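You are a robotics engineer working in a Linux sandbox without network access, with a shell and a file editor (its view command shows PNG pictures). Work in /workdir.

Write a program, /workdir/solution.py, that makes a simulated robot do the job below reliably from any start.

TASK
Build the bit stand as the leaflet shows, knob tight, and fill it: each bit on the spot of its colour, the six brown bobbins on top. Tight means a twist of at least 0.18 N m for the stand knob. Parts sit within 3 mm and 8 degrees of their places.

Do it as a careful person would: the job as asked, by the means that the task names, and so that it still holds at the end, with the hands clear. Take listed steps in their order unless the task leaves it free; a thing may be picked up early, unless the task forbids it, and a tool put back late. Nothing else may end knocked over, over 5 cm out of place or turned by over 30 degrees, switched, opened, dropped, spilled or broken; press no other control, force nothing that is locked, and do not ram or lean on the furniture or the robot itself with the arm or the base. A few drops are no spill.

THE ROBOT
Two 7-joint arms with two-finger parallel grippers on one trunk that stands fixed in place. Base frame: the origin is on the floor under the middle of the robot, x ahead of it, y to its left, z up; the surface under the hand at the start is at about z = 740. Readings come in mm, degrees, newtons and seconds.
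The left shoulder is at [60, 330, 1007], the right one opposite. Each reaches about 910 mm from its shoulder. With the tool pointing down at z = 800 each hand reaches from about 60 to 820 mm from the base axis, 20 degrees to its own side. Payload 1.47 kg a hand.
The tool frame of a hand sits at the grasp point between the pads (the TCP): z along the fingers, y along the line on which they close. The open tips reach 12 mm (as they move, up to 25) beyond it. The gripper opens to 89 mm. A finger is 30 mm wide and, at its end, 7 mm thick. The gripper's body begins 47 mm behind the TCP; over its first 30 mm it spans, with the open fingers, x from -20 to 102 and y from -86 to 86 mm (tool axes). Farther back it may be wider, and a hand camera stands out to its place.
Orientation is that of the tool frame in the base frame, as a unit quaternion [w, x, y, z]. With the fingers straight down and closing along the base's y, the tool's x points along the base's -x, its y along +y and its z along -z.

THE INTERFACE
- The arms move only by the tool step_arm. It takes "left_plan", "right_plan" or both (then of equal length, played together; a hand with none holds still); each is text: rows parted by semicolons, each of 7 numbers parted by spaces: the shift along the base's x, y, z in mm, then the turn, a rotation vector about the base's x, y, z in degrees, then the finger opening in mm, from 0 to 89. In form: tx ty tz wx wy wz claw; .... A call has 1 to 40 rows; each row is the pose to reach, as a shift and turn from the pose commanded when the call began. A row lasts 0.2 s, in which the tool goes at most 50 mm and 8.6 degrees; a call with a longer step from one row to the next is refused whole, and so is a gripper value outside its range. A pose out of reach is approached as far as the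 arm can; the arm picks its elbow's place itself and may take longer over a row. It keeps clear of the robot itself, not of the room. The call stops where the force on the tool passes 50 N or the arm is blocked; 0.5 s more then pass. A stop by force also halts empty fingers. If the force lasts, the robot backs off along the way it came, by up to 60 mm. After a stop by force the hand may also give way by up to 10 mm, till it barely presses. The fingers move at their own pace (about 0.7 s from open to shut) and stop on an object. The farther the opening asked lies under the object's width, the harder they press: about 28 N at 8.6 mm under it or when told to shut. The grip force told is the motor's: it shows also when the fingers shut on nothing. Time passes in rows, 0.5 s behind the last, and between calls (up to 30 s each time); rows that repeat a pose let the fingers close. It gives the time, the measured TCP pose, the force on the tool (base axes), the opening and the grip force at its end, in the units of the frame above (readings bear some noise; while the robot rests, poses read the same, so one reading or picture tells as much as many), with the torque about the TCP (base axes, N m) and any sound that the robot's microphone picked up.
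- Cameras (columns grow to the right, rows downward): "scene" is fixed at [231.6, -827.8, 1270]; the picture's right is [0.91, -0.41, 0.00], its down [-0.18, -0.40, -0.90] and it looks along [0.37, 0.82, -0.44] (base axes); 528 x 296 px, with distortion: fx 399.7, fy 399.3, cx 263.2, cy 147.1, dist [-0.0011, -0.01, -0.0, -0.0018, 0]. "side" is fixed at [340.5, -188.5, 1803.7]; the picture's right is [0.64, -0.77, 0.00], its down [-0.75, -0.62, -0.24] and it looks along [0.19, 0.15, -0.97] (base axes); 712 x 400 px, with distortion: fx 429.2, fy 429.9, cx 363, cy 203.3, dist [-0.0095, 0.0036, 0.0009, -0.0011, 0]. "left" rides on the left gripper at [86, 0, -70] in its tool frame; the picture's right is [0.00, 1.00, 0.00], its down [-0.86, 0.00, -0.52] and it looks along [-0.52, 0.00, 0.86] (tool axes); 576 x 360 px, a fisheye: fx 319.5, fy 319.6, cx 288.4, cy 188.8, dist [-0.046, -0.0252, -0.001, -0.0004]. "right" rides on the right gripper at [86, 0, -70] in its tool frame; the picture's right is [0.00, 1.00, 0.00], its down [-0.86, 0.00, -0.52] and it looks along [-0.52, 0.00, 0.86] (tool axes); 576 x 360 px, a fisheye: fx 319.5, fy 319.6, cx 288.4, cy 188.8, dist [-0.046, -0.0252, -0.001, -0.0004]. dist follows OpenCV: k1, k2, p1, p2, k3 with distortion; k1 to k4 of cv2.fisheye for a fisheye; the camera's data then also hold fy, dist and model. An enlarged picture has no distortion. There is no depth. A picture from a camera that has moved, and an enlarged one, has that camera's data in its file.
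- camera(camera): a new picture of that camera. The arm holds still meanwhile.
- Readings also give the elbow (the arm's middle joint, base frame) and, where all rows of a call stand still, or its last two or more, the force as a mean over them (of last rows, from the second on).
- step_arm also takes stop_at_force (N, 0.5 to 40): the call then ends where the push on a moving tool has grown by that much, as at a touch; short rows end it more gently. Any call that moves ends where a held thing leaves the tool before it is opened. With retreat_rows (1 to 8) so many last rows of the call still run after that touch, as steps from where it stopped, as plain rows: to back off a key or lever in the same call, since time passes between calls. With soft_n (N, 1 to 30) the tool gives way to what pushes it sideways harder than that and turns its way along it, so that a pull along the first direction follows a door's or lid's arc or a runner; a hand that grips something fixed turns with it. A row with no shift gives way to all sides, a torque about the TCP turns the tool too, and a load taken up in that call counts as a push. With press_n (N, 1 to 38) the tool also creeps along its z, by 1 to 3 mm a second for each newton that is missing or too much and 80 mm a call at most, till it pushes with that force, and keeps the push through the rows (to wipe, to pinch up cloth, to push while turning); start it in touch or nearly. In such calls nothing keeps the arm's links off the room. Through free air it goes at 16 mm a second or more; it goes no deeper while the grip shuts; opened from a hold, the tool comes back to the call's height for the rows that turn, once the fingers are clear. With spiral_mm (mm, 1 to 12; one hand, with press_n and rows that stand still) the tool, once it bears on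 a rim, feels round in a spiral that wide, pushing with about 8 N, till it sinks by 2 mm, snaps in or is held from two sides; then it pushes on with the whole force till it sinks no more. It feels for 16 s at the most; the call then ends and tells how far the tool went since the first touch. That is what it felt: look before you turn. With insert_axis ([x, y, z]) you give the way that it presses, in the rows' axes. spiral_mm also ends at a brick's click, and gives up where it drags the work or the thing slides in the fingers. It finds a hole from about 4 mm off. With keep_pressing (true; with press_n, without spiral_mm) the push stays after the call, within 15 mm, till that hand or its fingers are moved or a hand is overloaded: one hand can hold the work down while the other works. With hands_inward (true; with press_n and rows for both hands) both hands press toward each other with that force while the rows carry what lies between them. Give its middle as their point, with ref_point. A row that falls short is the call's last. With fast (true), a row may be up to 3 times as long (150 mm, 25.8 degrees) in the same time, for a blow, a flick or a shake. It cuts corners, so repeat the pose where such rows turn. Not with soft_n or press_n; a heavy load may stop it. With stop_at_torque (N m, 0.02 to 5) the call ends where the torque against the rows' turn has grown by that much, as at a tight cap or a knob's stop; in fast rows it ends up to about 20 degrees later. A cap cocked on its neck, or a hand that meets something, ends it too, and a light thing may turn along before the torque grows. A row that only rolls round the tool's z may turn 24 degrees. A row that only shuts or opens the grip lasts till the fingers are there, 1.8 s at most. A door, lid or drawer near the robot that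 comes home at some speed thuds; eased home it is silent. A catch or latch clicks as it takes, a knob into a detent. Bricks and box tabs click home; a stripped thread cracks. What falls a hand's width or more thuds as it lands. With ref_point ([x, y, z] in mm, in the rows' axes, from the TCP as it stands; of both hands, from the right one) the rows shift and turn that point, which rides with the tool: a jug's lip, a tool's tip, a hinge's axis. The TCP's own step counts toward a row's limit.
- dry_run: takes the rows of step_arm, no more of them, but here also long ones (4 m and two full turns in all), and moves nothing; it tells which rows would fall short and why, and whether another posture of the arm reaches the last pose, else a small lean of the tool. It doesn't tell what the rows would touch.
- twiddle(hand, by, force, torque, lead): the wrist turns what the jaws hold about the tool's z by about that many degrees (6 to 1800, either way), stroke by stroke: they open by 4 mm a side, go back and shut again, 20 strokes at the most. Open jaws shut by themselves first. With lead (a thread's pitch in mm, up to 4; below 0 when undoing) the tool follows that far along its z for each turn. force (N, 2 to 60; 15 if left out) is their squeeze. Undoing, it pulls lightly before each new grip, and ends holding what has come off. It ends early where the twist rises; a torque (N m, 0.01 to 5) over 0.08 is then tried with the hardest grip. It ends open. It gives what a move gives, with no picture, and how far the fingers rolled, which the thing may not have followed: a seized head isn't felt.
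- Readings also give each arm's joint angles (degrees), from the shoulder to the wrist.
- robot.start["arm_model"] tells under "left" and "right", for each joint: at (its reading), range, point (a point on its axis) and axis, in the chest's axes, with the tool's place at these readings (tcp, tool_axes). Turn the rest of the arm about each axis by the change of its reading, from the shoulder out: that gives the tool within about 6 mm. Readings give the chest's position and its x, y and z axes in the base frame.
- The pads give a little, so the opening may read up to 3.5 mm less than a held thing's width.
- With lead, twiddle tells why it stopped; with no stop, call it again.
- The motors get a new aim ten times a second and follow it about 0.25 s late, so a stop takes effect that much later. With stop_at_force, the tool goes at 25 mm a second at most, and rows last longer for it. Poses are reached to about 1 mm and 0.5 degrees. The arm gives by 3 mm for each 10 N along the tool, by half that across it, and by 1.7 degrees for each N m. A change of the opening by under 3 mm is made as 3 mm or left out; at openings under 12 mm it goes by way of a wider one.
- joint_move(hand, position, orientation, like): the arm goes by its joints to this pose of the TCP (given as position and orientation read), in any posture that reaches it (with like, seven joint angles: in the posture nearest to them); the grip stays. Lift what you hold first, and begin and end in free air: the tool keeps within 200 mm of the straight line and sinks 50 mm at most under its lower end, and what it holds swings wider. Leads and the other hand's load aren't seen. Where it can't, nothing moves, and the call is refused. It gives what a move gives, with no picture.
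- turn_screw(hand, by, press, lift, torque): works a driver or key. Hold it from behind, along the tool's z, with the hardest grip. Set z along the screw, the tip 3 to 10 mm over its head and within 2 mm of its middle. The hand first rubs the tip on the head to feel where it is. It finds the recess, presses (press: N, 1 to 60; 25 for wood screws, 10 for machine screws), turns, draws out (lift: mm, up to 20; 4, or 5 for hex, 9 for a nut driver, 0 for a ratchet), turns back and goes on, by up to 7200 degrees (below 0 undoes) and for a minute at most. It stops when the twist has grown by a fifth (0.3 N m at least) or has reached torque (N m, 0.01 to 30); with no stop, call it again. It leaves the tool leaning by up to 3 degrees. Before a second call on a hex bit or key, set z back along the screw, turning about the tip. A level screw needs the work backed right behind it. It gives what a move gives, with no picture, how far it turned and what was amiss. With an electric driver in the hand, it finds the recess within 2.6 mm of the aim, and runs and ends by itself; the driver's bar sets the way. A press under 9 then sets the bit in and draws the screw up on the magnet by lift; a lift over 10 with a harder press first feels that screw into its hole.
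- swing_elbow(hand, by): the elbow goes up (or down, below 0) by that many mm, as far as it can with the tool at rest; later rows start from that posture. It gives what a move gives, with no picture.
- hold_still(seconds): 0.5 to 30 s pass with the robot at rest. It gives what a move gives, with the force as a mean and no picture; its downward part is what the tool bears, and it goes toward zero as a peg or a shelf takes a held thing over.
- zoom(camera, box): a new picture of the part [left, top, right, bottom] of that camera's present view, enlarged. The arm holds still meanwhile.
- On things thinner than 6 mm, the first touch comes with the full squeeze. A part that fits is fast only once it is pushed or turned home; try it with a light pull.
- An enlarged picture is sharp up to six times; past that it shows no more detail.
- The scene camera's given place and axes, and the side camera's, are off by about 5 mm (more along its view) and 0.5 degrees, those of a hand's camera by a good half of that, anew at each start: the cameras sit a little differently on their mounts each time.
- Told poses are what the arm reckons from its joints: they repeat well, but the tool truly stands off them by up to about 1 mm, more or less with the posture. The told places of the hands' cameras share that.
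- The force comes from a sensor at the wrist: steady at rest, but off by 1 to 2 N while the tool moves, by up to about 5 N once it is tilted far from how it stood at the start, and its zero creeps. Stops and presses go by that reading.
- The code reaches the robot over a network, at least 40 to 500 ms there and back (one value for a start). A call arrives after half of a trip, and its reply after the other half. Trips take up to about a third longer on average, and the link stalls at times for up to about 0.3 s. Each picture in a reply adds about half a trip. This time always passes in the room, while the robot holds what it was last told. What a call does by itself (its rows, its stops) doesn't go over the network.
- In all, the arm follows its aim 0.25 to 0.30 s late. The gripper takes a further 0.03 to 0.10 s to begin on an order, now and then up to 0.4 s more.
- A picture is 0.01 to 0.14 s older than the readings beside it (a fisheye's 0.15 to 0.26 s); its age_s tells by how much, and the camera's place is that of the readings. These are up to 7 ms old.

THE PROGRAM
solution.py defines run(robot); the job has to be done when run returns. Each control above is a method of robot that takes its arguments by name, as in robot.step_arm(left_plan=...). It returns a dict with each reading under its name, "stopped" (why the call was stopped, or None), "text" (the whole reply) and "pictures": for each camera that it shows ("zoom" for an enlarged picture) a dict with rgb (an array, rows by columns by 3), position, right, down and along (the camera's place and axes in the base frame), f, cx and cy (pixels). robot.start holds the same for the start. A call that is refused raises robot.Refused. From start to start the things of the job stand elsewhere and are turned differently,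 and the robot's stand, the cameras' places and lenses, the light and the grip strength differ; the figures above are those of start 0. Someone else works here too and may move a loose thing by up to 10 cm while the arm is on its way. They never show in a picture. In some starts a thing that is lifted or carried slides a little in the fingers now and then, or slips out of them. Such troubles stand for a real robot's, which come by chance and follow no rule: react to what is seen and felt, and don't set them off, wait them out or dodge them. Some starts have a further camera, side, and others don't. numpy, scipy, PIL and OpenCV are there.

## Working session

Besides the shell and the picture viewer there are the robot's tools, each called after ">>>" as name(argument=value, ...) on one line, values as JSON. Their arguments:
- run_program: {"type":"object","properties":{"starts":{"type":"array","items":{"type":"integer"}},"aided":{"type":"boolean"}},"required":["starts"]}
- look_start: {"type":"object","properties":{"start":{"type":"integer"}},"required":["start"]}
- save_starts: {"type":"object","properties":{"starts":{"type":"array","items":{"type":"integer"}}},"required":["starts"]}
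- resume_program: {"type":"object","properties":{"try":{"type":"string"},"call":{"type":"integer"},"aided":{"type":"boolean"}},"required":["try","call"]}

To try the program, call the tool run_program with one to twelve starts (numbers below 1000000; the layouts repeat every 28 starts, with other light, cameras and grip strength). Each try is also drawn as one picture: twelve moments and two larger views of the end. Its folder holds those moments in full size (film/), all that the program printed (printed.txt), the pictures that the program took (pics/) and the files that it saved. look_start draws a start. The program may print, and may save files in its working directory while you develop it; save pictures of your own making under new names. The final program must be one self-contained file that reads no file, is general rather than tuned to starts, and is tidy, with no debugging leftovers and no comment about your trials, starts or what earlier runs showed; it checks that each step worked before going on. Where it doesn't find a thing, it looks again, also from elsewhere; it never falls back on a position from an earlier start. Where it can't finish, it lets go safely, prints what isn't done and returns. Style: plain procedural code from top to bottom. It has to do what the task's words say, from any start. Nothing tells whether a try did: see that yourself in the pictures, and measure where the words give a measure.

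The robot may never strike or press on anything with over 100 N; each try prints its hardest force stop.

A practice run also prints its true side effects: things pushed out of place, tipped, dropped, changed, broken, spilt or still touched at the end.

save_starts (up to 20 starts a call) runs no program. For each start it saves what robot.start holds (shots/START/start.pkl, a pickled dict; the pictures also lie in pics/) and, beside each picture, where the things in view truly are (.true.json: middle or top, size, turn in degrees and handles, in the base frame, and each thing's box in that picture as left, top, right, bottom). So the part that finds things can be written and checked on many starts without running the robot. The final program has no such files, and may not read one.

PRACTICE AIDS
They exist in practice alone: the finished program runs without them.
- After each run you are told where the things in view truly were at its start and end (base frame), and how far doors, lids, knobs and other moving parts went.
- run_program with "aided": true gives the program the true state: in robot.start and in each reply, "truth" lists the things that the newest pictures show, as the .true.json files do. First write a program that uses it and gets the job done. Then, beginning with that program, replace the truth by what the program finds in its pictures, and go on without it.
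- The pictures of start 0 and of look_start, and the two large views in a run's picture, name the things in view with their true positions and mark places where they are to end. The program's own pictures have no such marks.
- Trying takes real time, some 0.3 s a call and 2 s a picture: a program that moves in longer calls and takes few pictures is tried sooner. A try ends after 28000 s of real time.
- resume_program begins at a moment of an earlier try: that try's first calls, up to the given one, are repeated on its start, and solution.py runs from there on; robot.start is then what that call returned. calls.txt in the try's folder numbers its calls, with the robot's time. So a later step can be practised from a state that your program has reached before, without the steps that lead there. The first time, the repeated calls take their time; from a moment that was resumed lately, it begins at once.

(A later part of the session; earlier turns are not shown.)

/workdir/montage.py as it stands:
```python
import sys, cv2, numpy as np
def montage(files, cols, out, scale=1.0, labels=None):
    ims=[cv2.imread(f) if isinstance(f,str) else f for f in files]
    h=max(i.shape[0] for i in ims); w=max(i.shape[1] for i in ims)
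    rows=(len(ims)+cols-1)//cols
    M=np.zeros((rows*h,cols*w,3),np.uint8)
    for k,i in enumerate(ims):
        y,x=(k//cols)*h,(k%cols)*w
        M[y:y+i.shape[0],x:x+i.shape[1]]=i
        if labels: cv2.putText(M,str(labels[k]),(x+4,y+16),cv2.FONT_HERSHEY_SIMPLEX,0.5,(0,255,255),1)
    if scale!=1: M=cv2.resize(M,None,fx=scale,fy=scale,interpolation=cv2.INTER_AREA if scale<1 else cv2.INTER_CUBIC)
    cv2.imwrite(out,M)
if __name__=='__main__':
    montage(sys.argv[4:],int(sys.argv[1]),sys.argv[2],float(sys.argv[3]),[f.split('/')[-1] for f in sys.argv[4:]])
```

View /workdir/tmp/m.png

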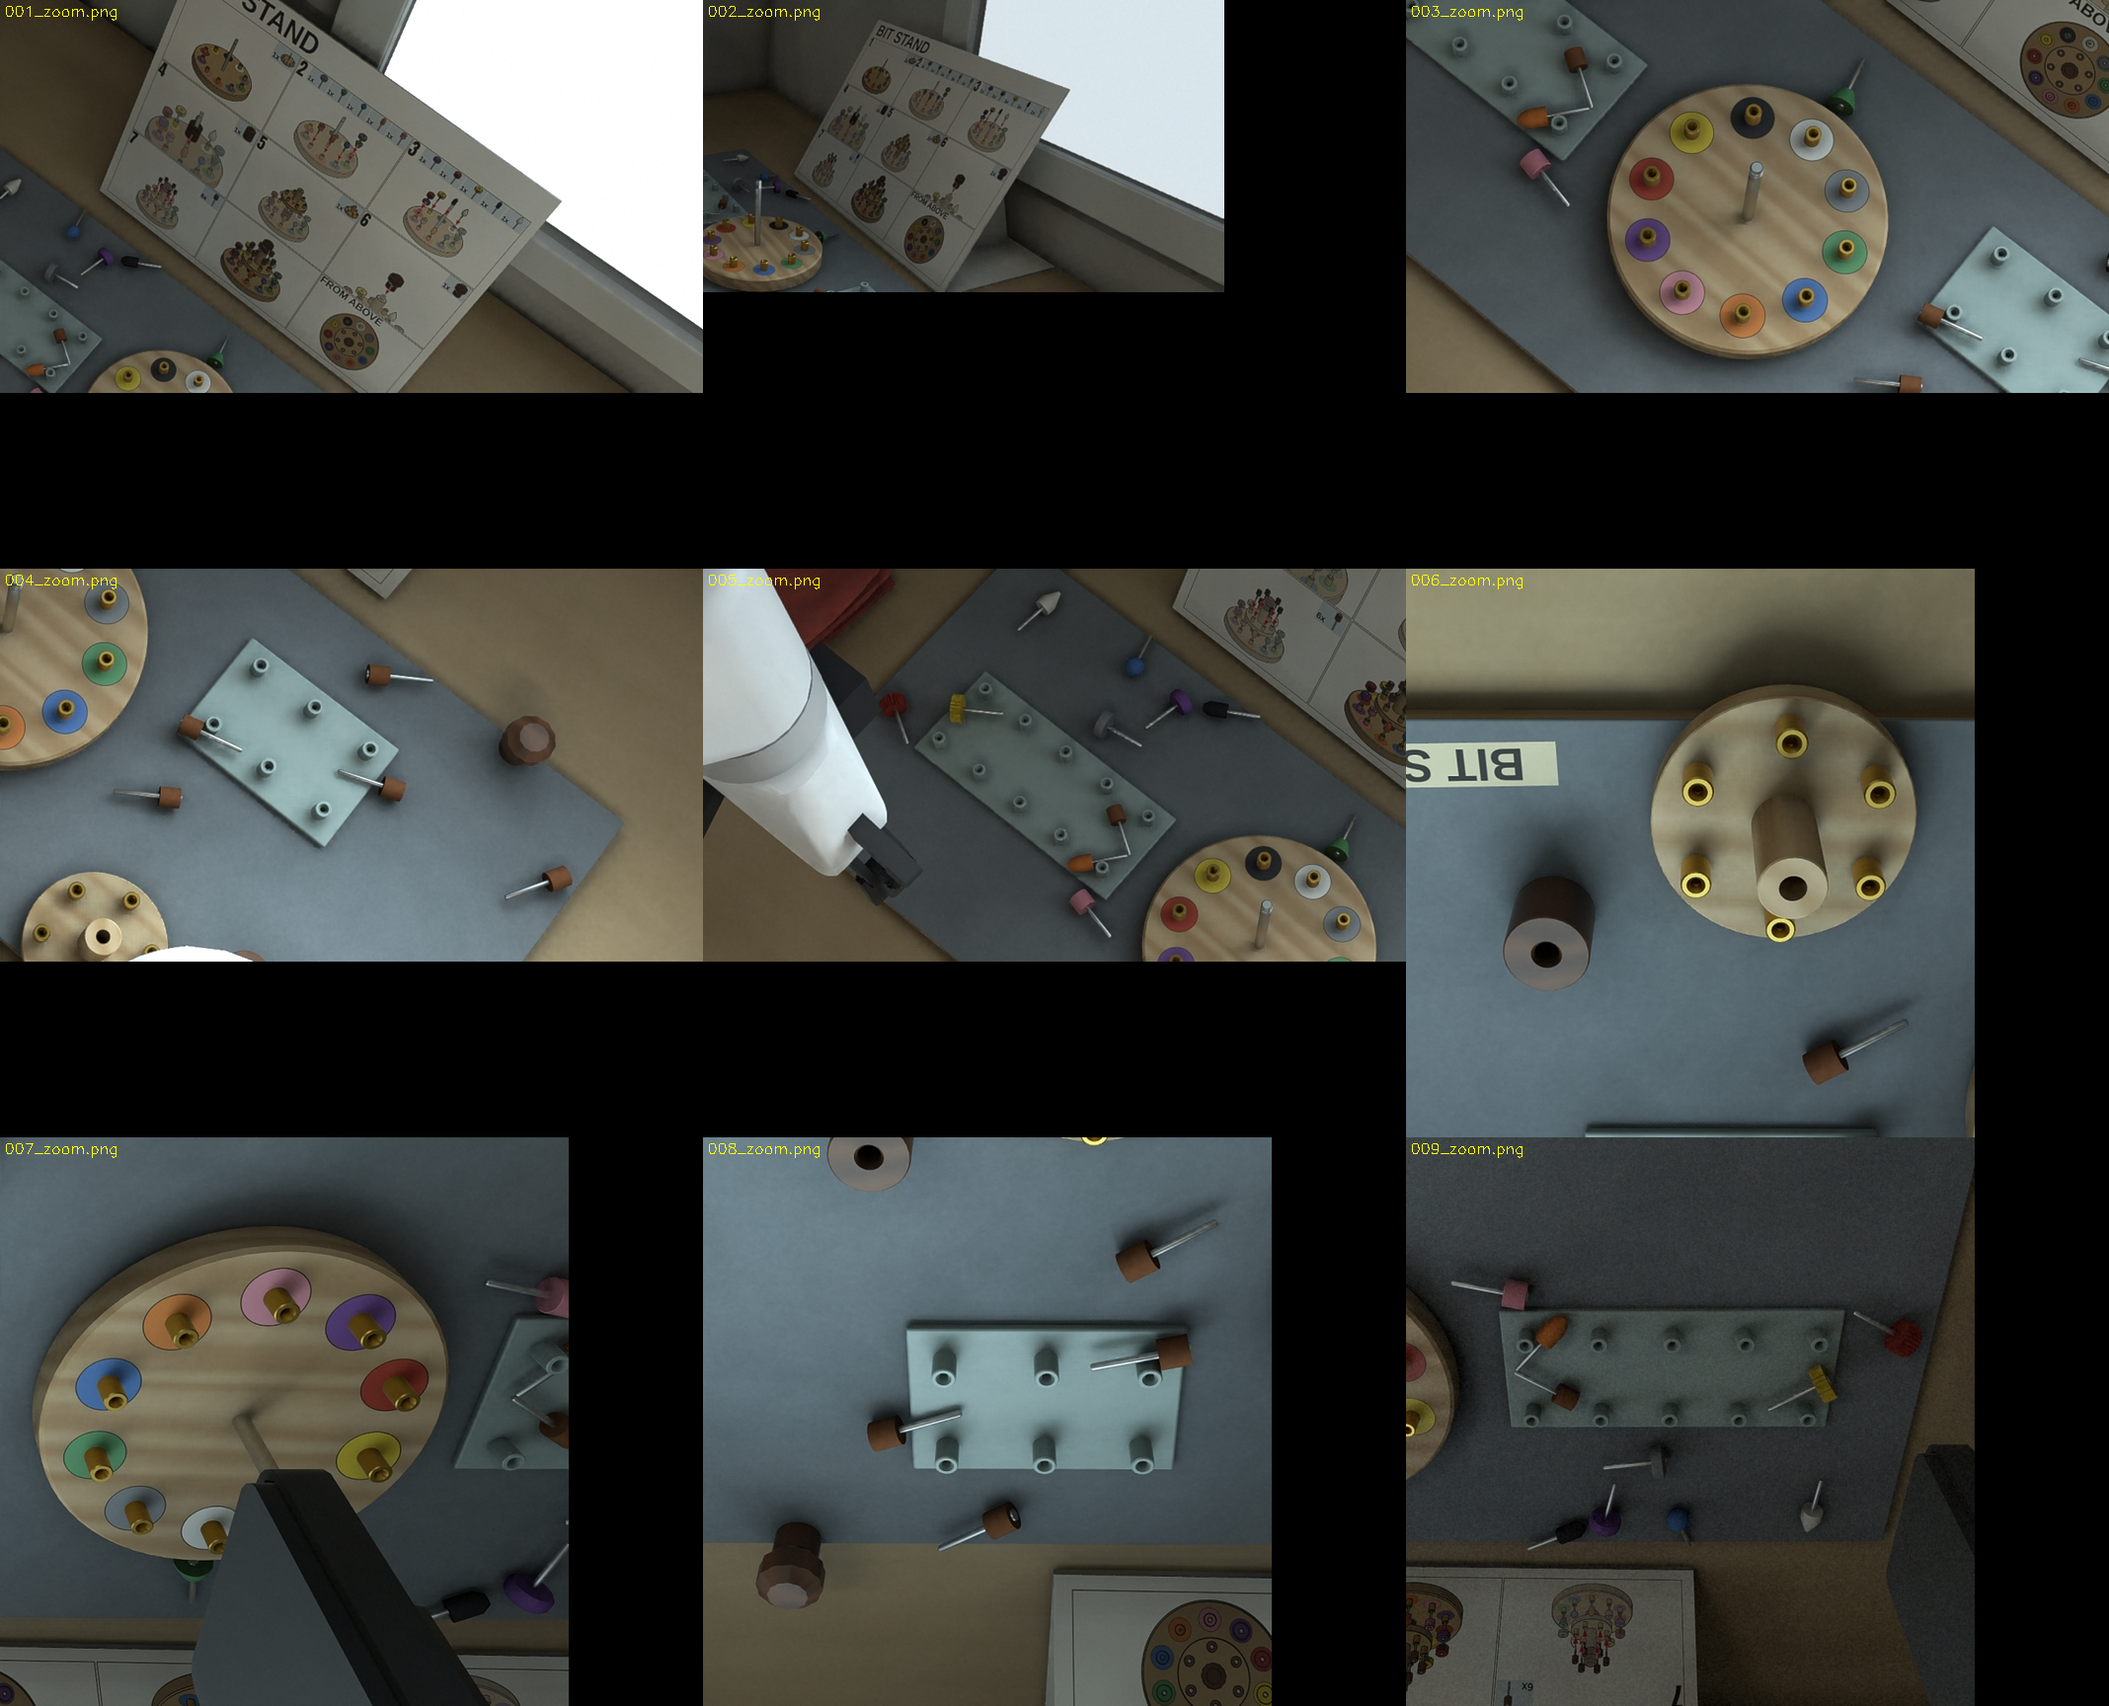

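View /workdir/runs/002_start0/film.png

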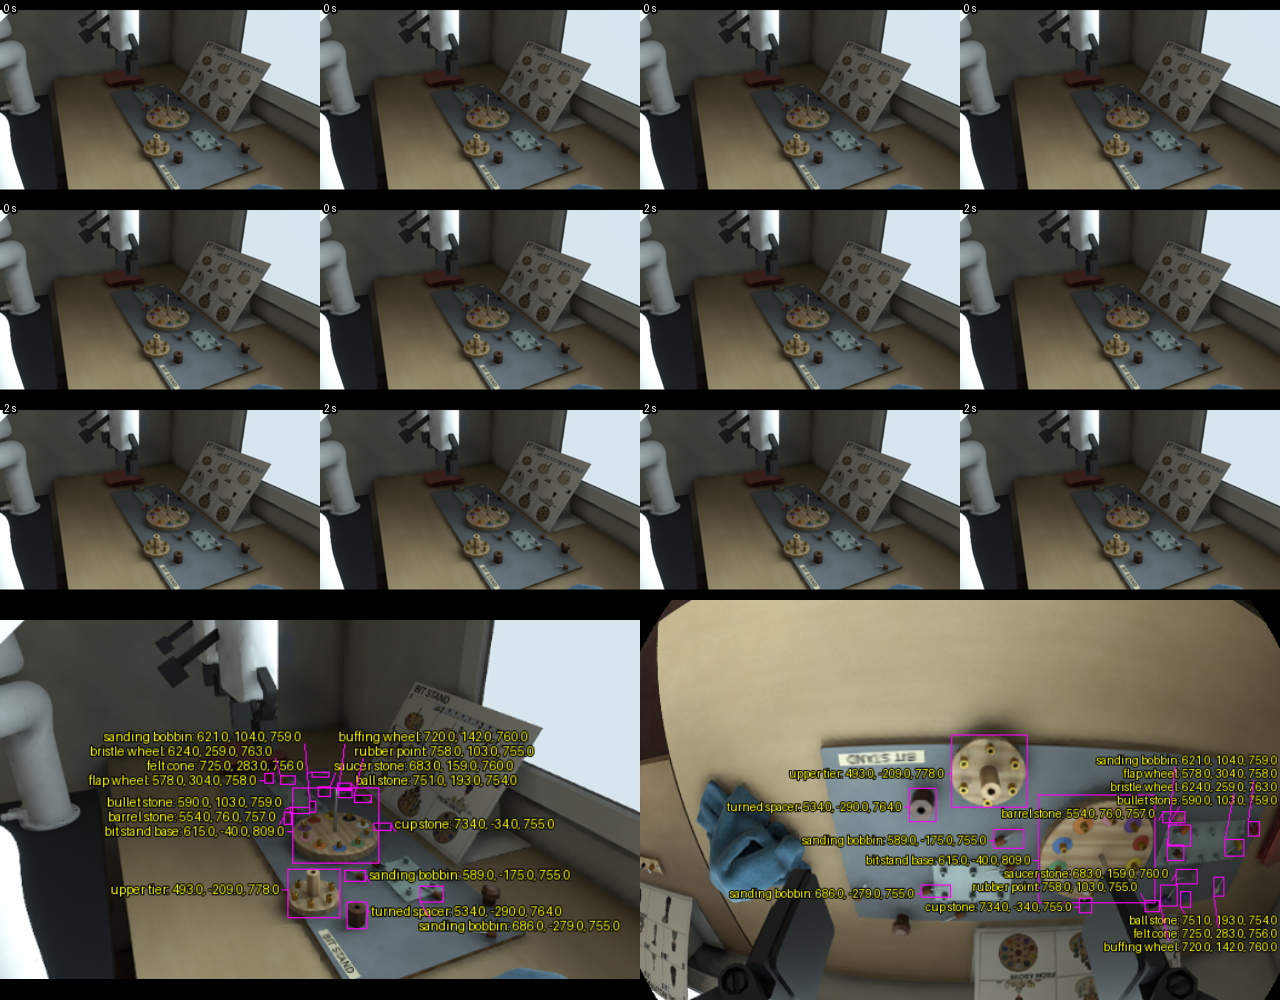

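```bash
cd /workdir; cat > solution.py <<'E'
def run(robot):
    for b in ([385,5,470,65],[445,25,530,85],[480,55,565,115],[380,40,465,100],[430,60,515,120],[465,85,550,145],[375,70,460,130],[415,90,500,150],[445,115,530,175]):
        r=robot.zoom(camera='side',box=b)
E
python3 -c "
import json,glob,pickle
for s in range(14):
    T={}
    for f in glob.glob(f'shots/{s}/pics/*.true.json'):
        for t in json.load(open(f))['things']:
            T[(t['name'],tuple(t['centre']))]=t
    d=pickle.load(open(f'shots/{s}/start.pkl','rb'))
    print(s,len(T),list(d['pictures']),d['left_position'],d['right_position'],d['chest position'],d['chest axes'][0], [ (c,p['rgb'].shape[:2],p['f']) for c,p in d['pictures'].items()])
    print('   ','; '.join(f\"{t['name'][:7]} {[int(v) for v in t['centre']]} y{t['yaw']:.0f} t{t['tilt']}\" for t in T.values()))
"
```

```text
0 16 ['scene', 'right', 'left', 'side'] [436.3, 154.4, 1052.2] [394.7, -241.6, 1077.8] [-0.0, 0.1, 1006.9] [1.0, 0.0004, 0.0] [('scene', (296, 528), 399.7), ('right', (360, 576), 319.5), ('left', (360, 576), 319.5), ('side', (400, 712), 429.2)]
    bit sta [615, -40, 809] y-90 t0; barrel  [554, 76, 757] y167 t90; bullet  [590, 103, 759] y-130 t90; ball st [751, 193, 754] y-73 t79; cup sto [734, -34, 755] y-76 t79; saucer  [683, 159, 760] y-172 t90; felt co [725, 283, 756] y85 t90; rubber  [758, 103, 755] y-151 t90; bristle [624, 259, 763] y-147 t90; flap wh [578, 304, 758] y150 t90; buffing [720, 142, 760] y78 t90; turned  [534, -290, 764] y-26 t0; upper t [493, -209, 778] y89 t0; sanding [621, 104, 759] y147 t90; sanding [589, -175, 755] y33 t90; sanding [686, -279, 755] y21 t90
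1 16 ['scene', 'right', 'left', 'side'] [414.7, 204.0, 1058.3] [440.5, -678.8, 1005.3] [0.1, -0.0, 1006.9] [1.0, 0.0004, 0.0] [('scene', (296, 528), 399.7), ('right', (360, 576), 319.5), ('left', (360, 576), 319.5), ('side', (400, 712), 516.5)]
    bit sta [576, -32, 809] y-176 t0; barrel  [729, 25, 757] y14 t90; bullet  [693, -121, 755] y172 t90; ball st [584, 283, 757] y34 t73; cup sto [722, 99, 754] y34 t79; saucer  [687, 177, 760] y-98 t90; felt co [656, 284, 756] y3 t90; rubber  [572, 140, 776] y-89 t0; bristle [691, 222, 759] y107 t90; flap wh [694, 259, 758] y-15 t90; buffing [736, -136, 760] y59 t90; turned  [493, -306, 764] y130 t0; upper t [473, -208, 778] y164 t0; sanding [581, -253, 755] y177 t90; sanding [608, -217, 755] y-55 t90; sanding [725, -398, 755] y-103 t90
2 16 ['scene', 'right', 'left', 'side'] [370.3, 583.2, 1025.1] [410.1, -214.6, 1080.1] [-0.1, -0.0, 1006.9] [1.0, 0.0004, 0.0] [('scene', (296, 528), 399.7), ('right', (360, 576), 319.5), ('left', (360, 576), 319.5), ('side', (400, 712), 531.8)]
    bit sta [620, -40, 809] y-90 t0; barrel  [689, 116, 757] y14 t90; bullet  [745, -25, 755] y89 t90; ball st [616, 270, 758] y-169 t81; cup sto [592, 95, 774] y-90 t0; saucer  [744, 98, 760] y-87 t90; felt co [750, 202, 756] y-152 t90; rubber  [557, 168, 755] y-72 t90; bristle [710, 217, 759] y-66 t90; flap wh [585, 305, 758] y-174 t90; buffing [718, 149, 760] y-88 t90; turned  [491, -310, 764] y-163 t0; upper t [520, -220, 778] y107 t0; sanding [684, -155, 755] y-178 t90; sanding [731, -163, 755] y168 t90; sanding [741, -323, 755] y-6 t90
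3 16 ['scene', 'right', 'left', 'side'] [433.0, 162.5, 1056.0] [415.6, -203.6, 1075.3] [-0.1, 0.1, 1006.8] [1.0, 0.0004, 0.0] [('scene', (296, 528), 399.7), ('right', (360, 576), 319.5), ('left', (360, 576), 319.5), ('side', (400, 712), 402.7)]
    bit sta [620, -40, 809] y-90 t0; barrel  [669, 170, 761] y-49 t90; bullet  [747, 56, 755] y-58 t90; ball st [604, 286, 756] y115 t86; cup sto [771, 157, 762] y86 t135; saucer  [586, 146, 759] y103 t70; felt co [680, 282, 755] y-68 t82; rubber  [603, 104, 759] y-148 t90; bristle [718, 328, 759] y83 t90; flap wh [639, 321, 758] y159 t90; buffing [601, -185, 756] y-159 t75; turned  [523, -277, 764] y116 t0; upper t [451, -114, 776] y-68 t10; sanding [752, 113, 755] y14 t90; sanding [760, -206, 755] y57 t90; sanding [675, -309, 755] y-33 t90
4 16 ['scene', 'right', 'left', 'side'] [403.5, 227.2, 1045.6] [418.5, -197.9, 1023.2] [0.0, -0.0, 1006.9] [1.0, 0.0004, 0.0] [('scene', (296, 528), 399.7), ('right', (360, 576), 319.5), ('left', (360, 576), 319.5), ('side', (400, 712), 531.8)]
    bit sta [620, -40, 809] y-90 t0; barrel  [627, 165, 761] y-143 t90; bullet  [554, 136, 755] y177 t90; ball st [620, 210, 758] y79 t80; cup sto [678, 155, 754] y163 t79; saucer  [719, 113, 760] y63 t90; felt co [742, 201, 756] y-53 t90; rubber  [742, 69, 755] y-153 t90; bristle [654, 304, 759] y-150 t90; flap wh [717, 288, 758] y-178 t90; buffing [750, -30, 760] y25 t90; turned  [520, -303, 764] y-118 t0; upper t [523, -203, 778] y-157 t0; sanding [762, -189, 755] y-124 t90; sanding [730, -143, 755] y92 t90; sanding [766, -355, 755] y4 t90
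5 16 ['scene', 'right', 'left', 'side'] [409.1, 216.3, 1086.3] [361.0, -153.0, 1101.9] [-0.0, 0.1, 1006.9] [1.0, 0.0, 0.0] [('scene', (296, 528), 399.7), ('right', (360, 576), 319.5), ('left', (360, 576), 319.5), ('side', (400, 712), 515.4)]
    bit sta [620, 10, 809] y-90 t0; barrel  [753, 204, 757] y-83 t90; bullet  [698, 206, 755] y-89 t90; ball st [662, 348, 754] y44 t80; cup sto [549, 175, 754] y173 t79; saucer  [748, 50, 760] y165 t90; felt co [613, 363, 756] y-97 t90; rubber  [561, 213, 755] y14 t90; bristle [697, 314, 759] y103 t90; flap wh [740, 271, 758] y-1 t90; buffing [609, 128, 760] y20 t90; turned  [433, -258, 754] y86 t90; upper t [555, -160, 778] y-90 t0; sanding [765, -63, 755] y154 t90; sanding [746, -213, 755] y68 t90; sanding [646, -235, 759] y-160 t90
6 16 ['scene', 'right', 'left', 'side'] [428.2, 175.4, 1027.5] [362.8, -148.3, 1089.0] [0.0, 0.1, 1006.8] [1.0, 0.0004, 0.0] [('scene', (296, 528), 399.7), ('right', (360, 576), 319.5), ('left', (360, 576), 319.5), ('side', (400, 712), 531.8)]
    bit sta [620, -40, 809] y-90 t0; barrel  [746, 166, 757] y-58 t90; bullet  [556, 129, 755] y162 t90; ball st [684, 185, 754] y174 t80; cup sto [739, 38, 754] y43 t79; saucer  [721, 92, 760] y13 t90; felt co [642, 188, 760] y144 t90; rubber  [758, -63, 755] y1 t90; bristle [606, 329, 759] y-116 t90; flap wh [646, 325, 758] y-113 t90; buffing [669, 99, 760] y83 t90; turned  [560, -310, 764] y-90 t0; upper t [470, -223, 778] y170 t0; sanding [625, -236, 755] y-2 t90; sanding [734, 1, 755] y-53 t90; sanding [761, -291, 755] y-98 t90
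7 16 ['scene', 'right', 'left', 'side'] [424.0, 185.9, 1003.4] [425.1, -183.4, 1022.5] [-0.1, 0.1, 1007.1] [1.0, 0.0004, 0.0] [('scene', (296, 528), 399.7), ('right', (360, 576), 319.5), ('left', (360, 576), 319.5), ('side', (400, 712), 404.5)]
    bit sta [620, -40, 809] y-90 t0; barrel  [643, 56, 757] y86 t90; bullet  [685, 94, 755] y-10 t90; ball st [728, 318, 754] y-40 t80; cup sto [573, -168, 754] y157 t79; saucer  [557, 134, 760] y24 t90; felt co [728, 265, 756] y-152 t90; rubber  [642, -151, 755] y-89 t90; bristle [581, 311, 759] y75 t90; flap wh [678, 217, 758] y66 t90; buffing [738, 66, 760] y20 t90; turned  [503, -315, 764] y-54 t0; upper t [453, -218, 776] y119 t10; sanding [761, -168, 755] y-135 t90; sanding [731, -89, 755] y109 t90; sanding [778, -333, 761] y-98 t1
8 16 ['scene', 'right', 'left', 'side'] [374.8, 577.4, 1079.1] [553.9, -247.6, 995.7] [-0.0, -0.0, 1007.0] [1.0, 0.0004, 0.0] [('scene', (296, 528), 399.7), ('right', (360, 576), 319.5), ('left', (360, 576), 319.5), ('side', (400, 712), 492.4)]
    bit sta [620, -40, 809] y-90 t0; barrel  [759, 108, 757] y142 t90; bullet  [555, 109, 755] y45 t90; ball st [713, 207, 754] y-132 t80; cup sto [741, -138, 754] y154 t79; saucer  [688, 127, 760] y21 t90; felt co [728, 248, 756] y-21 t90; rubber  [591, 167, 759] y-29 t90; bristle [620, 233, 763] y-180 t90; flap wh [669, 315, 758] y85 t90; buffing [698, 86, 760] y156 t90; turned  [506, -312, 764] y-65 t0; upper t [555, -210, 778] y-90 t0; sanding [614, 72, 755] y47 t90; sanding [737, -93, 755] y164 t90; sanding [781, -297, 761] y113 t1
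9 16 ['scene', 'right', 'left', 'side'] [323.3, 631.9, 1103.0] [375.0, -112.6, 1077.2] [-0.2, -0.1, 1007.0] [1.0, 0.0004, 0.0] [('scene', (296, 528), 385.2), ('right', (360, 576), 319.5), ('left', (360, 576), 319.5), ('side', (400, 712), 524.9)]
    bit sta [574, 10, 809] y7 t0; barrel  [682, 234, 757] y121 t90; bullet  [592, 231, 777] y-90 t0; ball st [740, 282, 754] y19 t80; cup sto [686, 188, 754] y172 t79; saucer  [622, 153, 764] y150 t90; felt co [646, 384, 756] y-36 t90; rubber  [765, 218, 755] y-97 t90; bristle [734, 240, 759] y-95 t90; flap wh [683, 359, 758] y-126 t90; buffing [725, 156, 760] y-58 t90; turned  [539, -262, 764] y-42 t0; upper t [555, -160, 778] y-90 t0; sanding [764, -169, 755] y28 t90; sanding [757, -111, 755] y178 t90; sanding [692, -308, 755] y-75 t90
10 16 ['scene', 'right', 'left', 'side'] [434.0, 160.3, 1046.5] [410.2, -214.6, 1030.5] [0.1, 0.1, 1007.2] [1.0, 0.0004, 0.0] [('scene', (296, 528), 399.7), ('right', (360, 576), 319.5), ('left', (360, 576), 319.5), ('side', (400, 712), 531.8)]
    bit sta [620, -40, 809] y-90 t0; barrel  [590, 167, 761] y69 t90; bullet  [742, 142, 755] y-149 t90; ball st [704, 260, 754] y-3 t80; cup sto [768, 19, 753] y-95 t73; saucer  [685, 145, 760] y-83 t90; felt co [690, 212, 756] y127 t90; rubber  [685, -154, 755] y-50 t90; bristle [583, 232, 763] y143 t90; flap wh [735, 296, 758] y179 t90; buffing [663, 112, 760] y86 t90; turned  [560, -310, 764] y-90 t0; upper t [487, -214, 778] y152 t0; sanding [696, -195, 759] y5 t90; sanding [581, -237, 755] y80 t90; sanding [703, -400, 755] y146 t90
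11 16 ['scene', 'right', 'left', 'side'] [436.0, 261.3, 1020.4] [370.0, -127.4, 1098.3] [0.0, 0.0, 1006.9] [1.0, 0.0004, 0.0] [('scene', (296, 528), 399.7), ('right', (360, 576), 319.5), ('left', (360, 576), 319.5), ('side', (400, 712), 531.8)]
    bit sta [620, 10, 809] y-90 t0; barrel  [721, 180, 757] y141 t90; bullet  [693, 138, 755] y-16 t90; ball st [744, 323, 754] y141 t80; cup sto [606, 180, 758] y-33 t79; saucer  [552, 216, 756] y64 t74; felt co [628, 285, 760] y-10 t90; rubber  [602, 230, 759] y147 t90; bristle [717, 370, 759] y-151 t90; flap wh [614, 357, 758] y-80 t90; buffing [748, 127, 760] y-167 t90; turned  [513, -238, 764] y-64 t0; upper t [555, -160, 778] y-90 t0; sanding [739, -151, 755] y-17 t90; sanding [634, -88, 755] y125 t90; sanding [749, -261, 755] y128 t90
12 16 ['scene', 'right', 'left', 'side'] [413.3, 208.8, 1051.6] [439.1, -146.8, 1011.1] [0.1, -0.0, 1006.8] [1.0, 0.0004, 0.0] [('scene', (296, 528), 399.7), ('right', (360, 576), 319.5), ('left', (360, 576), 319.5), ('side', (400, 712), 531.8)]
    bit sta [620, -40, 809] y-90 t0; barrel  [603, 77, 757] y11 t90; bullet  [717, 155, 755] y146 t90; ball st [713, 331, 754] y61 t80; cup sto [713, 121, 754] y-6 t79; saucer  [752, 90, 760] y-44 t90; felt co [700, 288, 756] y122 t90; rubber  [694, 91, 755] y43 t90; bristle [616, 343, 759] y-70 t90; flap wh [592, 224, 774] y-90 t0; buffing [550, 108, 756] y140 t75; turned  [480, -294, 764] y81 t0; upper t [534, -216, 778] y176 t0; sanding [762, -167, 755] y-102 t90; sanding [759, 36, 755] y-63 t90; sanding [697, -426, 761] y-55 t1
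13 16 ['scene', 'right', 'left', 'side'] [346.6, 610.0, 1006.1] [434.1, -161.1, 1069.4] [-0.0, 0.1, 1006.9] [1.0, 0.0004, 0.0] [('scene', (296, 528), 399.7), ('right', (360, 576), 319.5), ('left', (360, 576), 319.5), ('side', (400, 712), 516.5)]
    bit sta [670, 10, 809] y-90 t0; barrel  [596, 198, 757] y178 t90; bullet  [732, 140, 755] y-31 t90; ball st [740, 294, 754] y139 t80; cup sto [691, 208, 758] y-56 t79; saucer  [778, 201, 760] y-91 t90; felt co [660, 307, 760] y-59 t90; rubber  [785, 66, 755] y93 t90; bristle [739, 233, 756] y-80 t75; flap wh [686, 363, 758] y164 t90; buffing [766, 160, 760] y-154 t90; turned  [610, -260, 764] y-90 t0; upper t [504, -174, 777] y121 t10; sanding [673, -113, 755] y71 t76; sanding [800, -152, 755] y112 t90; sanding [766, -325, 755] y-133 t90
```

>>> run_program(starts=[0], aided=true)

```text
start 0: the program ran to its end; ended at 1 s after 9 calls; force stops 0; side effects: none; picture: runs/003_start0/film.png
truly, at the start (base frame, mm): bit stand base middle [615.0, -40.0, 809.0], turned -90.0 degrees; barrel stone middle [554.0, 76.0, 757.0], turned 167.0 degrees; bullet stone middle [590.0, 103.0, 759.0], turned -130.0 degrees; ball stone middle [751.0, 193.0, 754.0], turned -73.0 degrees; cup stone middle [734.0, -34.0, 755.0], turned -76.0 degrees; saucer stone middle [683.0, 159.0, 760.0], turned -172.0 degrees; felt cone middle [725.0, 283.0, 756.0], turned 85.0 degrees; rubber point middle [758.0, 103.0, 755.0], turned -151.0 degrees; bristle wheel middle [624.0, 259.0, 763.0], turned -147.0 degrees; flap wheel middle [578.0, 304.0, 758.0], turned 150.0 degrees; buffing wheel middle [720.0, 142.0, 760.0], turned 78.0 degrees; turned spacer middle [534.0, -290.0, 764.0], turned -26.0 degrees; upper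 tier middle [493.0, -209.0, 778.0], turned 89.0 degrees; sanding bobbin middle [621.0, 104.0, 759.0], turned 147.0 degrees; sanding bobbin middle [589.0, -175.0, 755.0], turned 33.0 degrees; sanding bobbin middle [686.0, -279.0, 755.0], turned 21.0 degrees
truly, at the end (base frame, mm): bit stand base middle [615.0, -40.0, 809.0], turned -90.0 degrees; barrel stone middle [554.0, 76.0, 757.0], turned 167.0 degrees; bullet stone middle [590.0, 103.0, 759.0], turned -130.0 degrees; ball stone middle [751.0, 193.0, 754.0], turned -73.0 degrees; cup stone middle [734.0, -34.0, 755.0], turned -76.0 degrees; saucer stone middle [683.0, 159.0, 760.0], turned -172.0 degrees; felt cone middle [725.0, 283.0, 756.0], turned 85.0 degrees; rubber point middle [758.0, 103.0, 755.0], turned -151.0 degrees; bristle wheel middle [624.0, 259.0, 763.0], turned -147.0 degrees; flap wheel middle [578.0, 304.0, 758.0], turned 150.0 degrees; buffing wheel middle [720.0, 142.0, 760.0], turned 78.0 degrees; turned spacer middle [534.0, -290.0, 764.0], turned -26.0 degrees; upper tier middle [493.0, -209.0, 778.0], turned 89.0 degrees; sanding bobbin middle [621.0, 104.0, 759.0], turned 147.0 degrees; sanding bobbin middle [589.0, -175.0, 755.0], turned 33.0 degrees; sanding bobbin middle [686.0, -279.0, 755.0], turned 21.0 degrees
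```

```bash
cd /workdir; python3 -c "
from montage import *
import glob
fs=sorted(glob.glob('runs/003_start0/pics/*zoom*.png'))
ims=[np.clip(cv2.imread(f)*1.8,0,255).astype(np.uint8) for f in fs]
montage(ims,3,'tmp/m.png',1)
"
```

```text
(no output)
```

View /workdir/tmp/m.png

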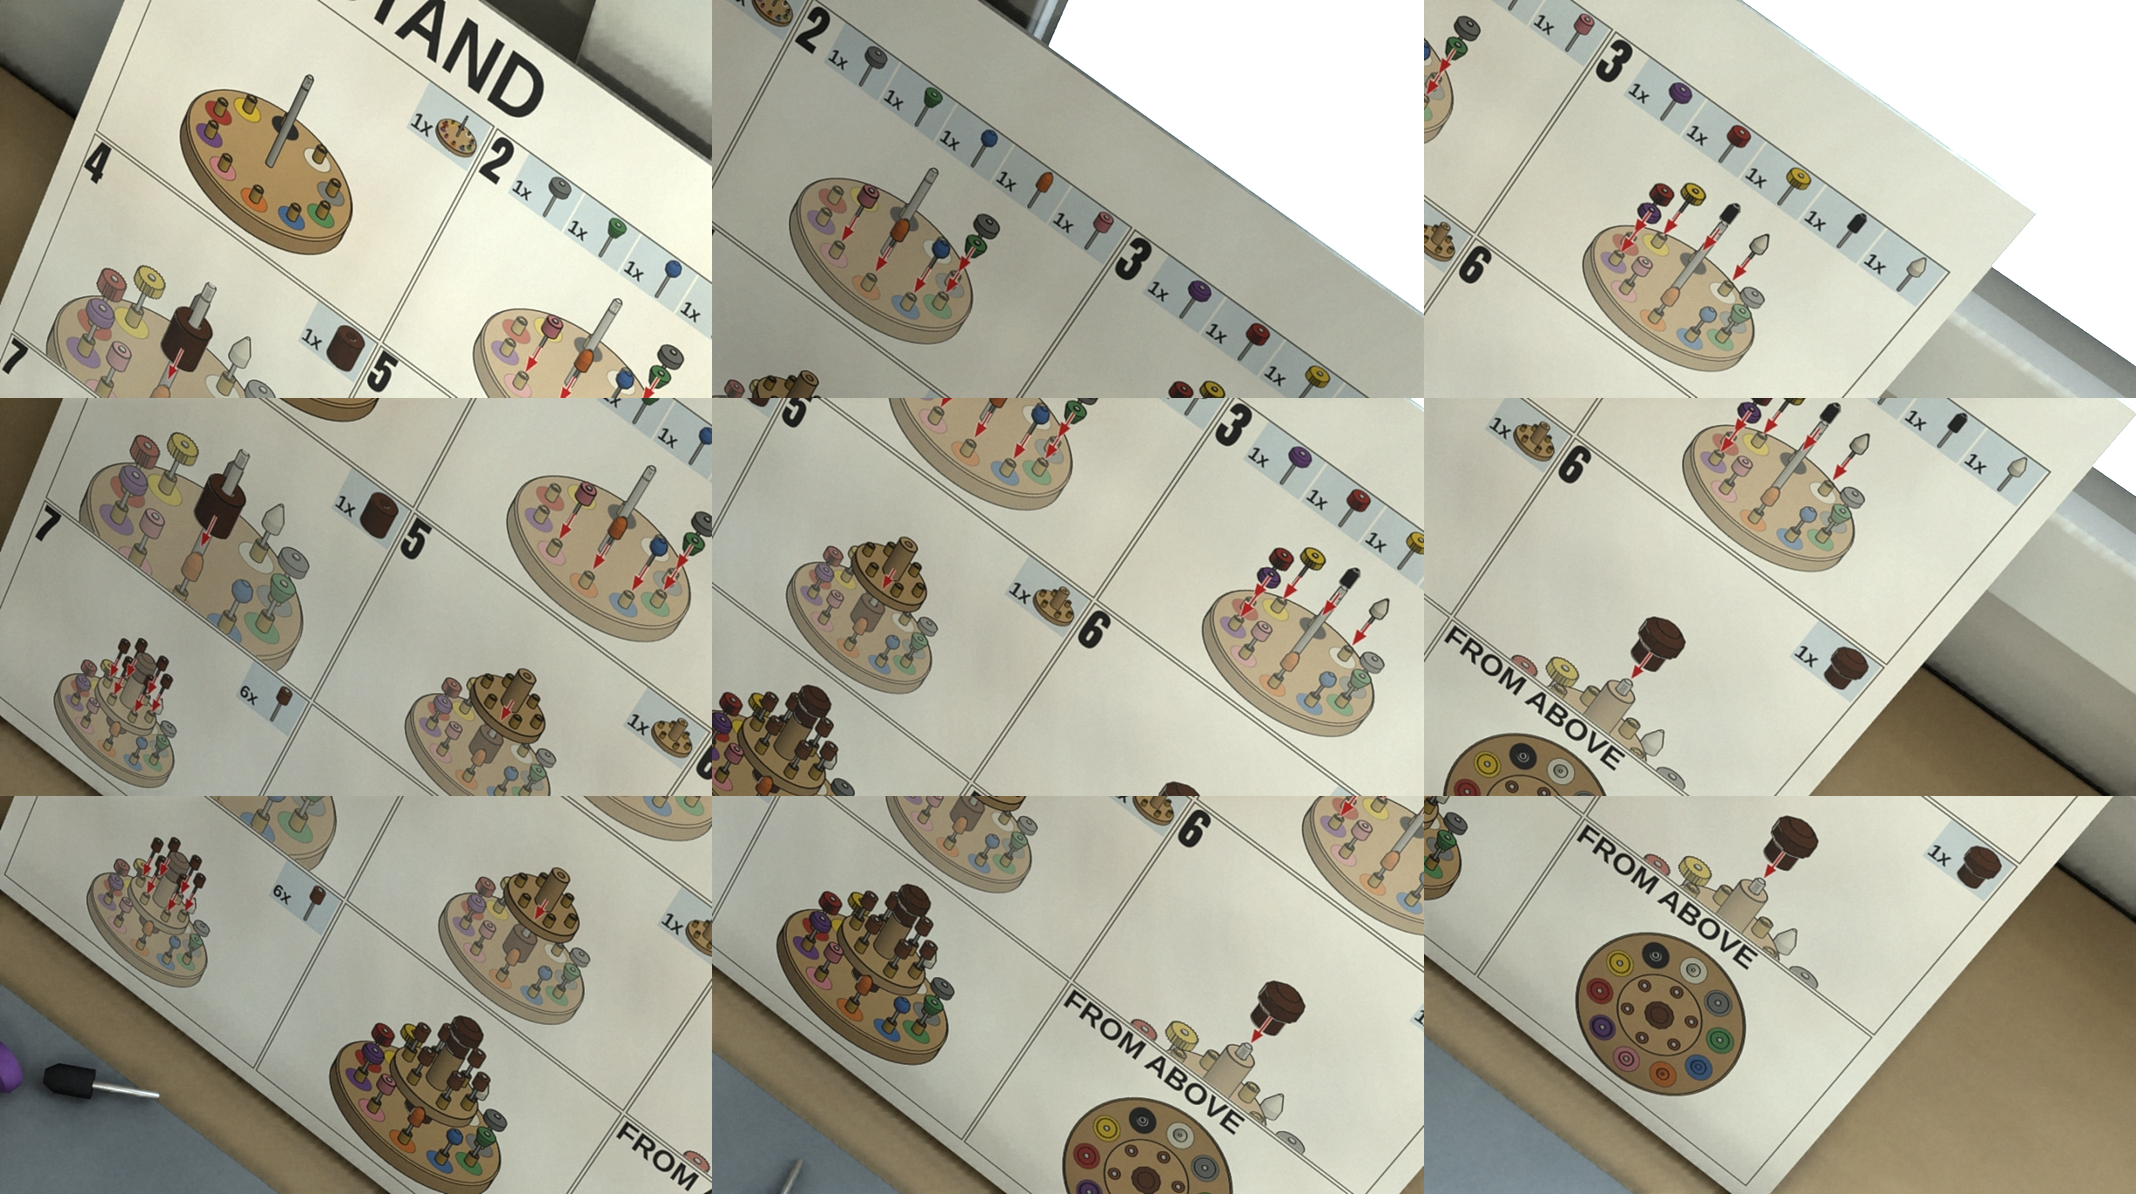

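```bash
cd /workdir; python3 -c "
import pickle
for s in range(14):
    d=pickle.load(open(f'shots/{s}/start.pkl','rb'))
    print(s,[(c,p['position'].round(),p['along'].round(2),p['f']) for c,p in d['pictures'].items() if c in('scene','side')], d['left_orientation'],d['right_orientation'],d['left_joint angles'],d['right_joint angles'])
" | sed 's/array//g'
cat > lib0.py <<'E'
import time, numpy as np, cv2
from scipy.spatial.transform import Rotation as Rot
class S: pass
def quatR(q): return Rot.from_quat([q[1],q[2],q[3],q[0]]).as_matrix()
def Rquat(R):
    q=Rot.from_matrix(R).as_quat(); return [float(q[3]),float(q[0]),float(q[1]),float(q[2])]
def rv(v): return Rot.from_rotvec(np.radians(v)).as_matrix()
DOWN=np.diag([-1.,1,-1])
def init(robot):
    S.robot=robot; S.last=robot.start; S.claw={h:robot.start[h+'_grip_width'] for h in('left','right')}
def pose(h): return np.array(S.last[h+'_position'],float),quatR(S.last[h+'_orientation'])
def rows_to(h,p,R,claw,step=40,ang=8):
    p0,R0=pose(h); d=np.array(p,float)-p0; w=np.degrees(Rot.from_matrix(R@R0.T).as_rotvec())
    n=int(max(1,np.ceil(np.linalg.norm(d)/step),np.ceil(np.linalg.norm(w)/ang)))
    return [list(d*k/n)+list(w*k/n)+[claw] for k in range(1,n+1)]
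def txt(rows): return '; '.join(' '.join(f'{v:.3f}' for v in r) for r in rows)
def step(h,rows,**k):
    t=time.time()
    S.last=S.robot.step_arm(**{h+'_plan':txt(rows)},**k)
    S.dt=time.time()-t
    return S.last
def move(h,p=None,R=None,claw=None,step_mm=40,hold=0,**k):
    p0,R0=pose(h)
    if p is None:p=p0
    if R is None:R=R0
    if claw is not None:S.claw[h]=min(claw,89)
    rows=rows_to(h,p,R,min(S.claw[h],89),step_mm); rows+= [rows[-1]]*hold
    r=step(h,rows,**k); p1,R1=pose(h)
    print('move',h,len(rows),'rows err',(p1-p).round(1),np.degrees(Rot.from_matrix(R1@R.T).as_rotvec()).round(1),'stopped',r['stopped'],'w',r[h+'_grip_width'],'F',r[h+'_ft_force'],'J',r[h+'_joint angles'],'real %.1f'%S.dt,'t',r['t'],list(r['pictures']))
    return r
def cam_pose(campos,target,up=(0,0,1)):
    "tool pose that puts the hand camera at campos looking at target; picture-down nearest to `up`"
    a=np.array(target,float)-campos; a/=np.linalg.norm(a)
    d=np.array(up,float); d-=a*(d@a); d/=np.linalg.norm(d); r=np.cross(d,a)
    C=np.array([[0,1,0],[-0.856,0,-0.517],[-0.517,0,0.856]]).T
    R=np.array([r,d,a]).T@C.T
    return np.array(campos,float)-R@[86,0,-70],R
def project(pic,P):
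    P=np.atleast_2d(P)-pic['position']; x,y,z=P@pic['right'],P@pic['down'],P@pic['along']
    a,b=x/z,y/z
    if pic.get('model')=='fisheye':
        r=np.hypot(x,y)+1e-9; th=np.arctan2(r,z); k=pic['dist']; td=th*(1+k[0]*th**2+k[1]*th**4+k[2]*th**6+k[3]*th**8); a,b=x/r*td,y/r*td
    return np.stack([pic['f']*a+pic['cx'],pic.get('fy',pic['f'])*b+pic['cy']],-1)
def zoom(cam,box):
    t=time.time(); r=S.robot.zoom(camera=cam,box=[int(round(v)) for v in box]); z=r['pictures']['zoom']
    print('zoom',cam,np.round(box),r['text'][:100],z['f'],z['cx'],z['cy'],z['along'],z['rgb'].shape,'real %.1f'%(time.time()-t)); return z
def camera(cam):
    t=time.time(); r=S.robot.camera(camera=cam); print('camera real %.1f'%(time.time()-t)); return r['pictures'][cam]
E
cat > solution.py <<'E'
import sys; sys.path.insert(0,'/workdir')
from lib0 import *
def run(robot):
    init(robot)
    # right hand looks at the left gripper from the side
    r=move('left',[450,60,950],rv([0,0,90])@DOWN)
    print(r['text'])
    p,R=cam_pose(np.array([450,-240,980.]),[450,60,1000]); move('right',p,R)
    camera('right'); zoom('right',[188,89,388,289])
    move('left',claw=13,hold=4); zoom('right',[188,89,388,289]); zoom('right',[238,189,338,289]); camera('left')
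    move('left',R=DOWN);camera('right'); zoom('right',[188,89,388,289]); zoom('right',[238,189,338,289])
    move('left',claw=30,hold=4); zoom('right',[238,189,338,289])
    move('left',[400,300,1050])
    p,R=cam_pose(np.array([500,-60,900.]),[545,-60,775],up=(1,0,0)); move('right',p+[0,0,80],R);move('right',p,R)
    camera('right'); zoom('right',[240,140,336,236])
    zoom('right',[258,159,318,219])
E
```

```text
0 [('scene', ([ 232., -828., 1270.]), ([ 0.37,  0.82, -0.44]), 399.7), ('side', ([ 340., -188., 1804.]), ([ 0.19,  0.15, -0.97]), 429.2)] [0.0, 0.0, 1.0, 0.0] [0.001, -0.001, 1.0, 0.0] [40.2, -12.8, -13.5, 116.0, -3.1, 76.5, -152.3] [76.1, -39.7, -42.5, 121.9, -25.6, 89.6, -139.0]
1 [('scene', ([-170., -852., 1215.]), ([ 0.76,  0.58, -0.29]), 399.7), ('side', ([ 317.,  -44., 1894.]), ([ 0.18, -0.01, -0.98]), 516.5)] [-0.001, 0.001, 1.0, 0.001] [0.0, 0.0, 1.0, 0.0] [38.0, -20.7, -15.3, 121.8, -5.5, 78.4, -155.3] [-39.2, 7.7, -3.6, 101.4, 0.5, 71.0, 137.1]
2 [('scene', ([ 356., -900., 1089.]), ([ 0.23,  0.94, -0.25]), 399.7), ('side', ([ 307.,  154., 1907.]), ([ 0.23, -0.2 , -0.95]), 531.8)] [0.0, 0.0, 1.0, 0.0] [0.0, -0.001, 1.0, 0.0] [-48.8, -15.2, 8.5, 122.9, 2.3, 72.1, 138.7] [78.7, -33.7, -44.5, 118.3, -22.9, 87.3, -139.4]
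3 [('scene', ([   51., -1177.,  1260.]), ([ 0.41,  0.87, -0.29]), 399.7), ('side', ([ 349.,   63., 1847.]), ([ 0.2 ,  0.  , -0.98]), 402.7)] [0.0, 0.0, 1.0, 0.0] [0.0, 0.0, 1.0, 0.0] [39.9, -14.1, -13.8, 116.6, -3.4, 77.1, -152.8] [80.1, -31.7, -45.7, 117.9, -22.2, 85.8, -139.3]
4 [('scene', ([ 320., -870., 1186.]), ([ 0.29,  0.89, -0.35]), 399.7), ('side', ([ 442.,   62., 1817.]), ([ 0.18, -0.09, -0.98]), 531.8)] [0.0, -0.001, 1.0, 0.0] [0.0, -0.001, 1.0, -0.001] [36.8, -24.6, -16.4, 126.8, -7.0, 77.0, -156.6] [80.3, -30.9, -48.8, 125.4, -23.4, 77.3, -138.7]
5 [('scene', ([   54., -1094.,  1219.]), ([ 0.44,  0.86, -0.28]), 399.7), ('side', ([ 355.,   96., 1785.]), ([ 0.23, -0.04, -0.97]), 515.4)] [0.0, 0.0, 1.0, 0.001] [0.001, 0.0, 1.0, -0.001] [36.9, -22.4, -15.0, 118.5, -5.8, 83.2, -156.4] [64.9, -28.0, -25.5, 118.2, -11.8, 87.5, -137.4]
6 [('scene', ([  -20., -1091.,  1384.]), ([ 0.46,  0.8 , -0.39]), 399.7), ('side', ([ 221., -288., 2133.]), ([ 0.24,  0.15, -0.96]), 531.8)] [-0.001, 0.0, 1.0, 0.001] [0.0, 0.0, 1.0, 0.002] [39.2, -15.7, -14.6, 122.7, -4.1, 72.7, -153.6] [58.6, -26.5, -21.2, 120.3, -9.1, 84.5, -139.7]
7 [('scene', ([ 155., -813., 1194.]), ([ 0.45,  0.82, -0.35]), 399.7), ('side', ([ 324., -310., 1774.]), ([ 0.22,  0.29, -0.93]), 404.5)] [0.0, -0.001, 1.0, -0.001] [0.0, -0.001, 1.0, 0.0] [38.5, -16.9, -15.2, 127.6, -4.5, 68.8, -154.4] [81.5, -27.6, -49.6, 123.8, -21.4, 75.9, -139.3]
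8 [('scene', ([-252., -987., 1163.]), ([ 0.63,  0.75, -0.21]), 399.7), ('side', ([ 511.,  212., 1922.]), ([ 0.03, -0.22, -0.97]), 492.4)] [0.0, 0.0, 1.0, 0.0] [0.0, 0.0, 1.0, 0.001] [-36.3, -15.2, -1.5, 114.3, -0.4, 80.9, 142.2] [-63.6, 32.8, 89.5, 104.5, -33.6, 77.6, -146.1]
9 [('scene', ([ 326., -868., 1299.]), ([ 0.29,  0.83, -0.48]), 385.2), ('side', ([ 690.,  152., 1977.]), ([-0.14,  0.01, -0.99]), 524.9)] [0.0, -0.001, 1.0, 0.0] [0.0, 0.0, 1.0, 0.0] [-57.0, -14.8, 6.9, 109.9, 1.8, 84.9, 129.6] [47.9, -19.0, -11.1, 117.7, -3.6, 81.1, -142.0]
10 [('scene', ([  56., -782., 1211.]), ([ 0.57,  0.74, -0.35]), 399.7), ('side', ([ 186.,  315., 2083.]), ([ 0.26, -0.27, -0.93]), 531.8)] [0.0, 0.0, 1.0, 0.0] [0.001, 0.0, 1.0, 0.0] [40.0, -13.7, -13.8, 117.8, -3.4, 75.6, -152.6] [79.2, -35.3, -47.6, 126.3, -25.7, 80.2, -137.8]
11 [('scene', ([ 174., -756., 1243.]), ([ 0.48,  0.78, -0.4 ]), 399.7), ('side', ([ 446.,  -41., 1828.]), ([ 0.19,  0.06, -0.98]), 531.8)] [-0.001, -0.004, 1.0, 0.001] [0.0, -0.001, 1.0, 0.0] [73.6, -32.6, -51.0, 125.4, -25.3, 77.9, -146.4] [59.2, -22.3, -20.6, 115.8, -7.7, 85.3, -139.4]
12 [('scene', ([  75., -775., 1186.]), ([ 0.56,  0.76, -0.33]), 399.7), ('side', ([ 464., -225., 2173.]), ([ 0.1 ,  0.11, -0.99]), 531.8)] [0.0, -0.001, 1.0, 0.0] [0.0, 0.0, 1.0, 0.0] [37.8, -21.5, -15.7, 123.4, -5.8, 77.3, -155.5] [83.4, -18.2, -51.3, 120.7, -14.9, 71.5, -141.6]
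13 [('scene', ([  40., -724., 1171.]), ([ 0.64,  0.7 , -0.3 ]), 399.7), ('side', ([ 367.,   44., 1913.]), ([ 0.2 , -0.03, -0.98]), 516.5)] [0.0, 0.0, 1.0, 0.001] [0.001, -0.002, 1.0, 0.001] [-40.8, -14.6, -3.2, 125.7, -0.9, 68.8, 136.5] [85.2, -23.3, -50.0, 113.7, -17.8, 82.0, -140.1]
```

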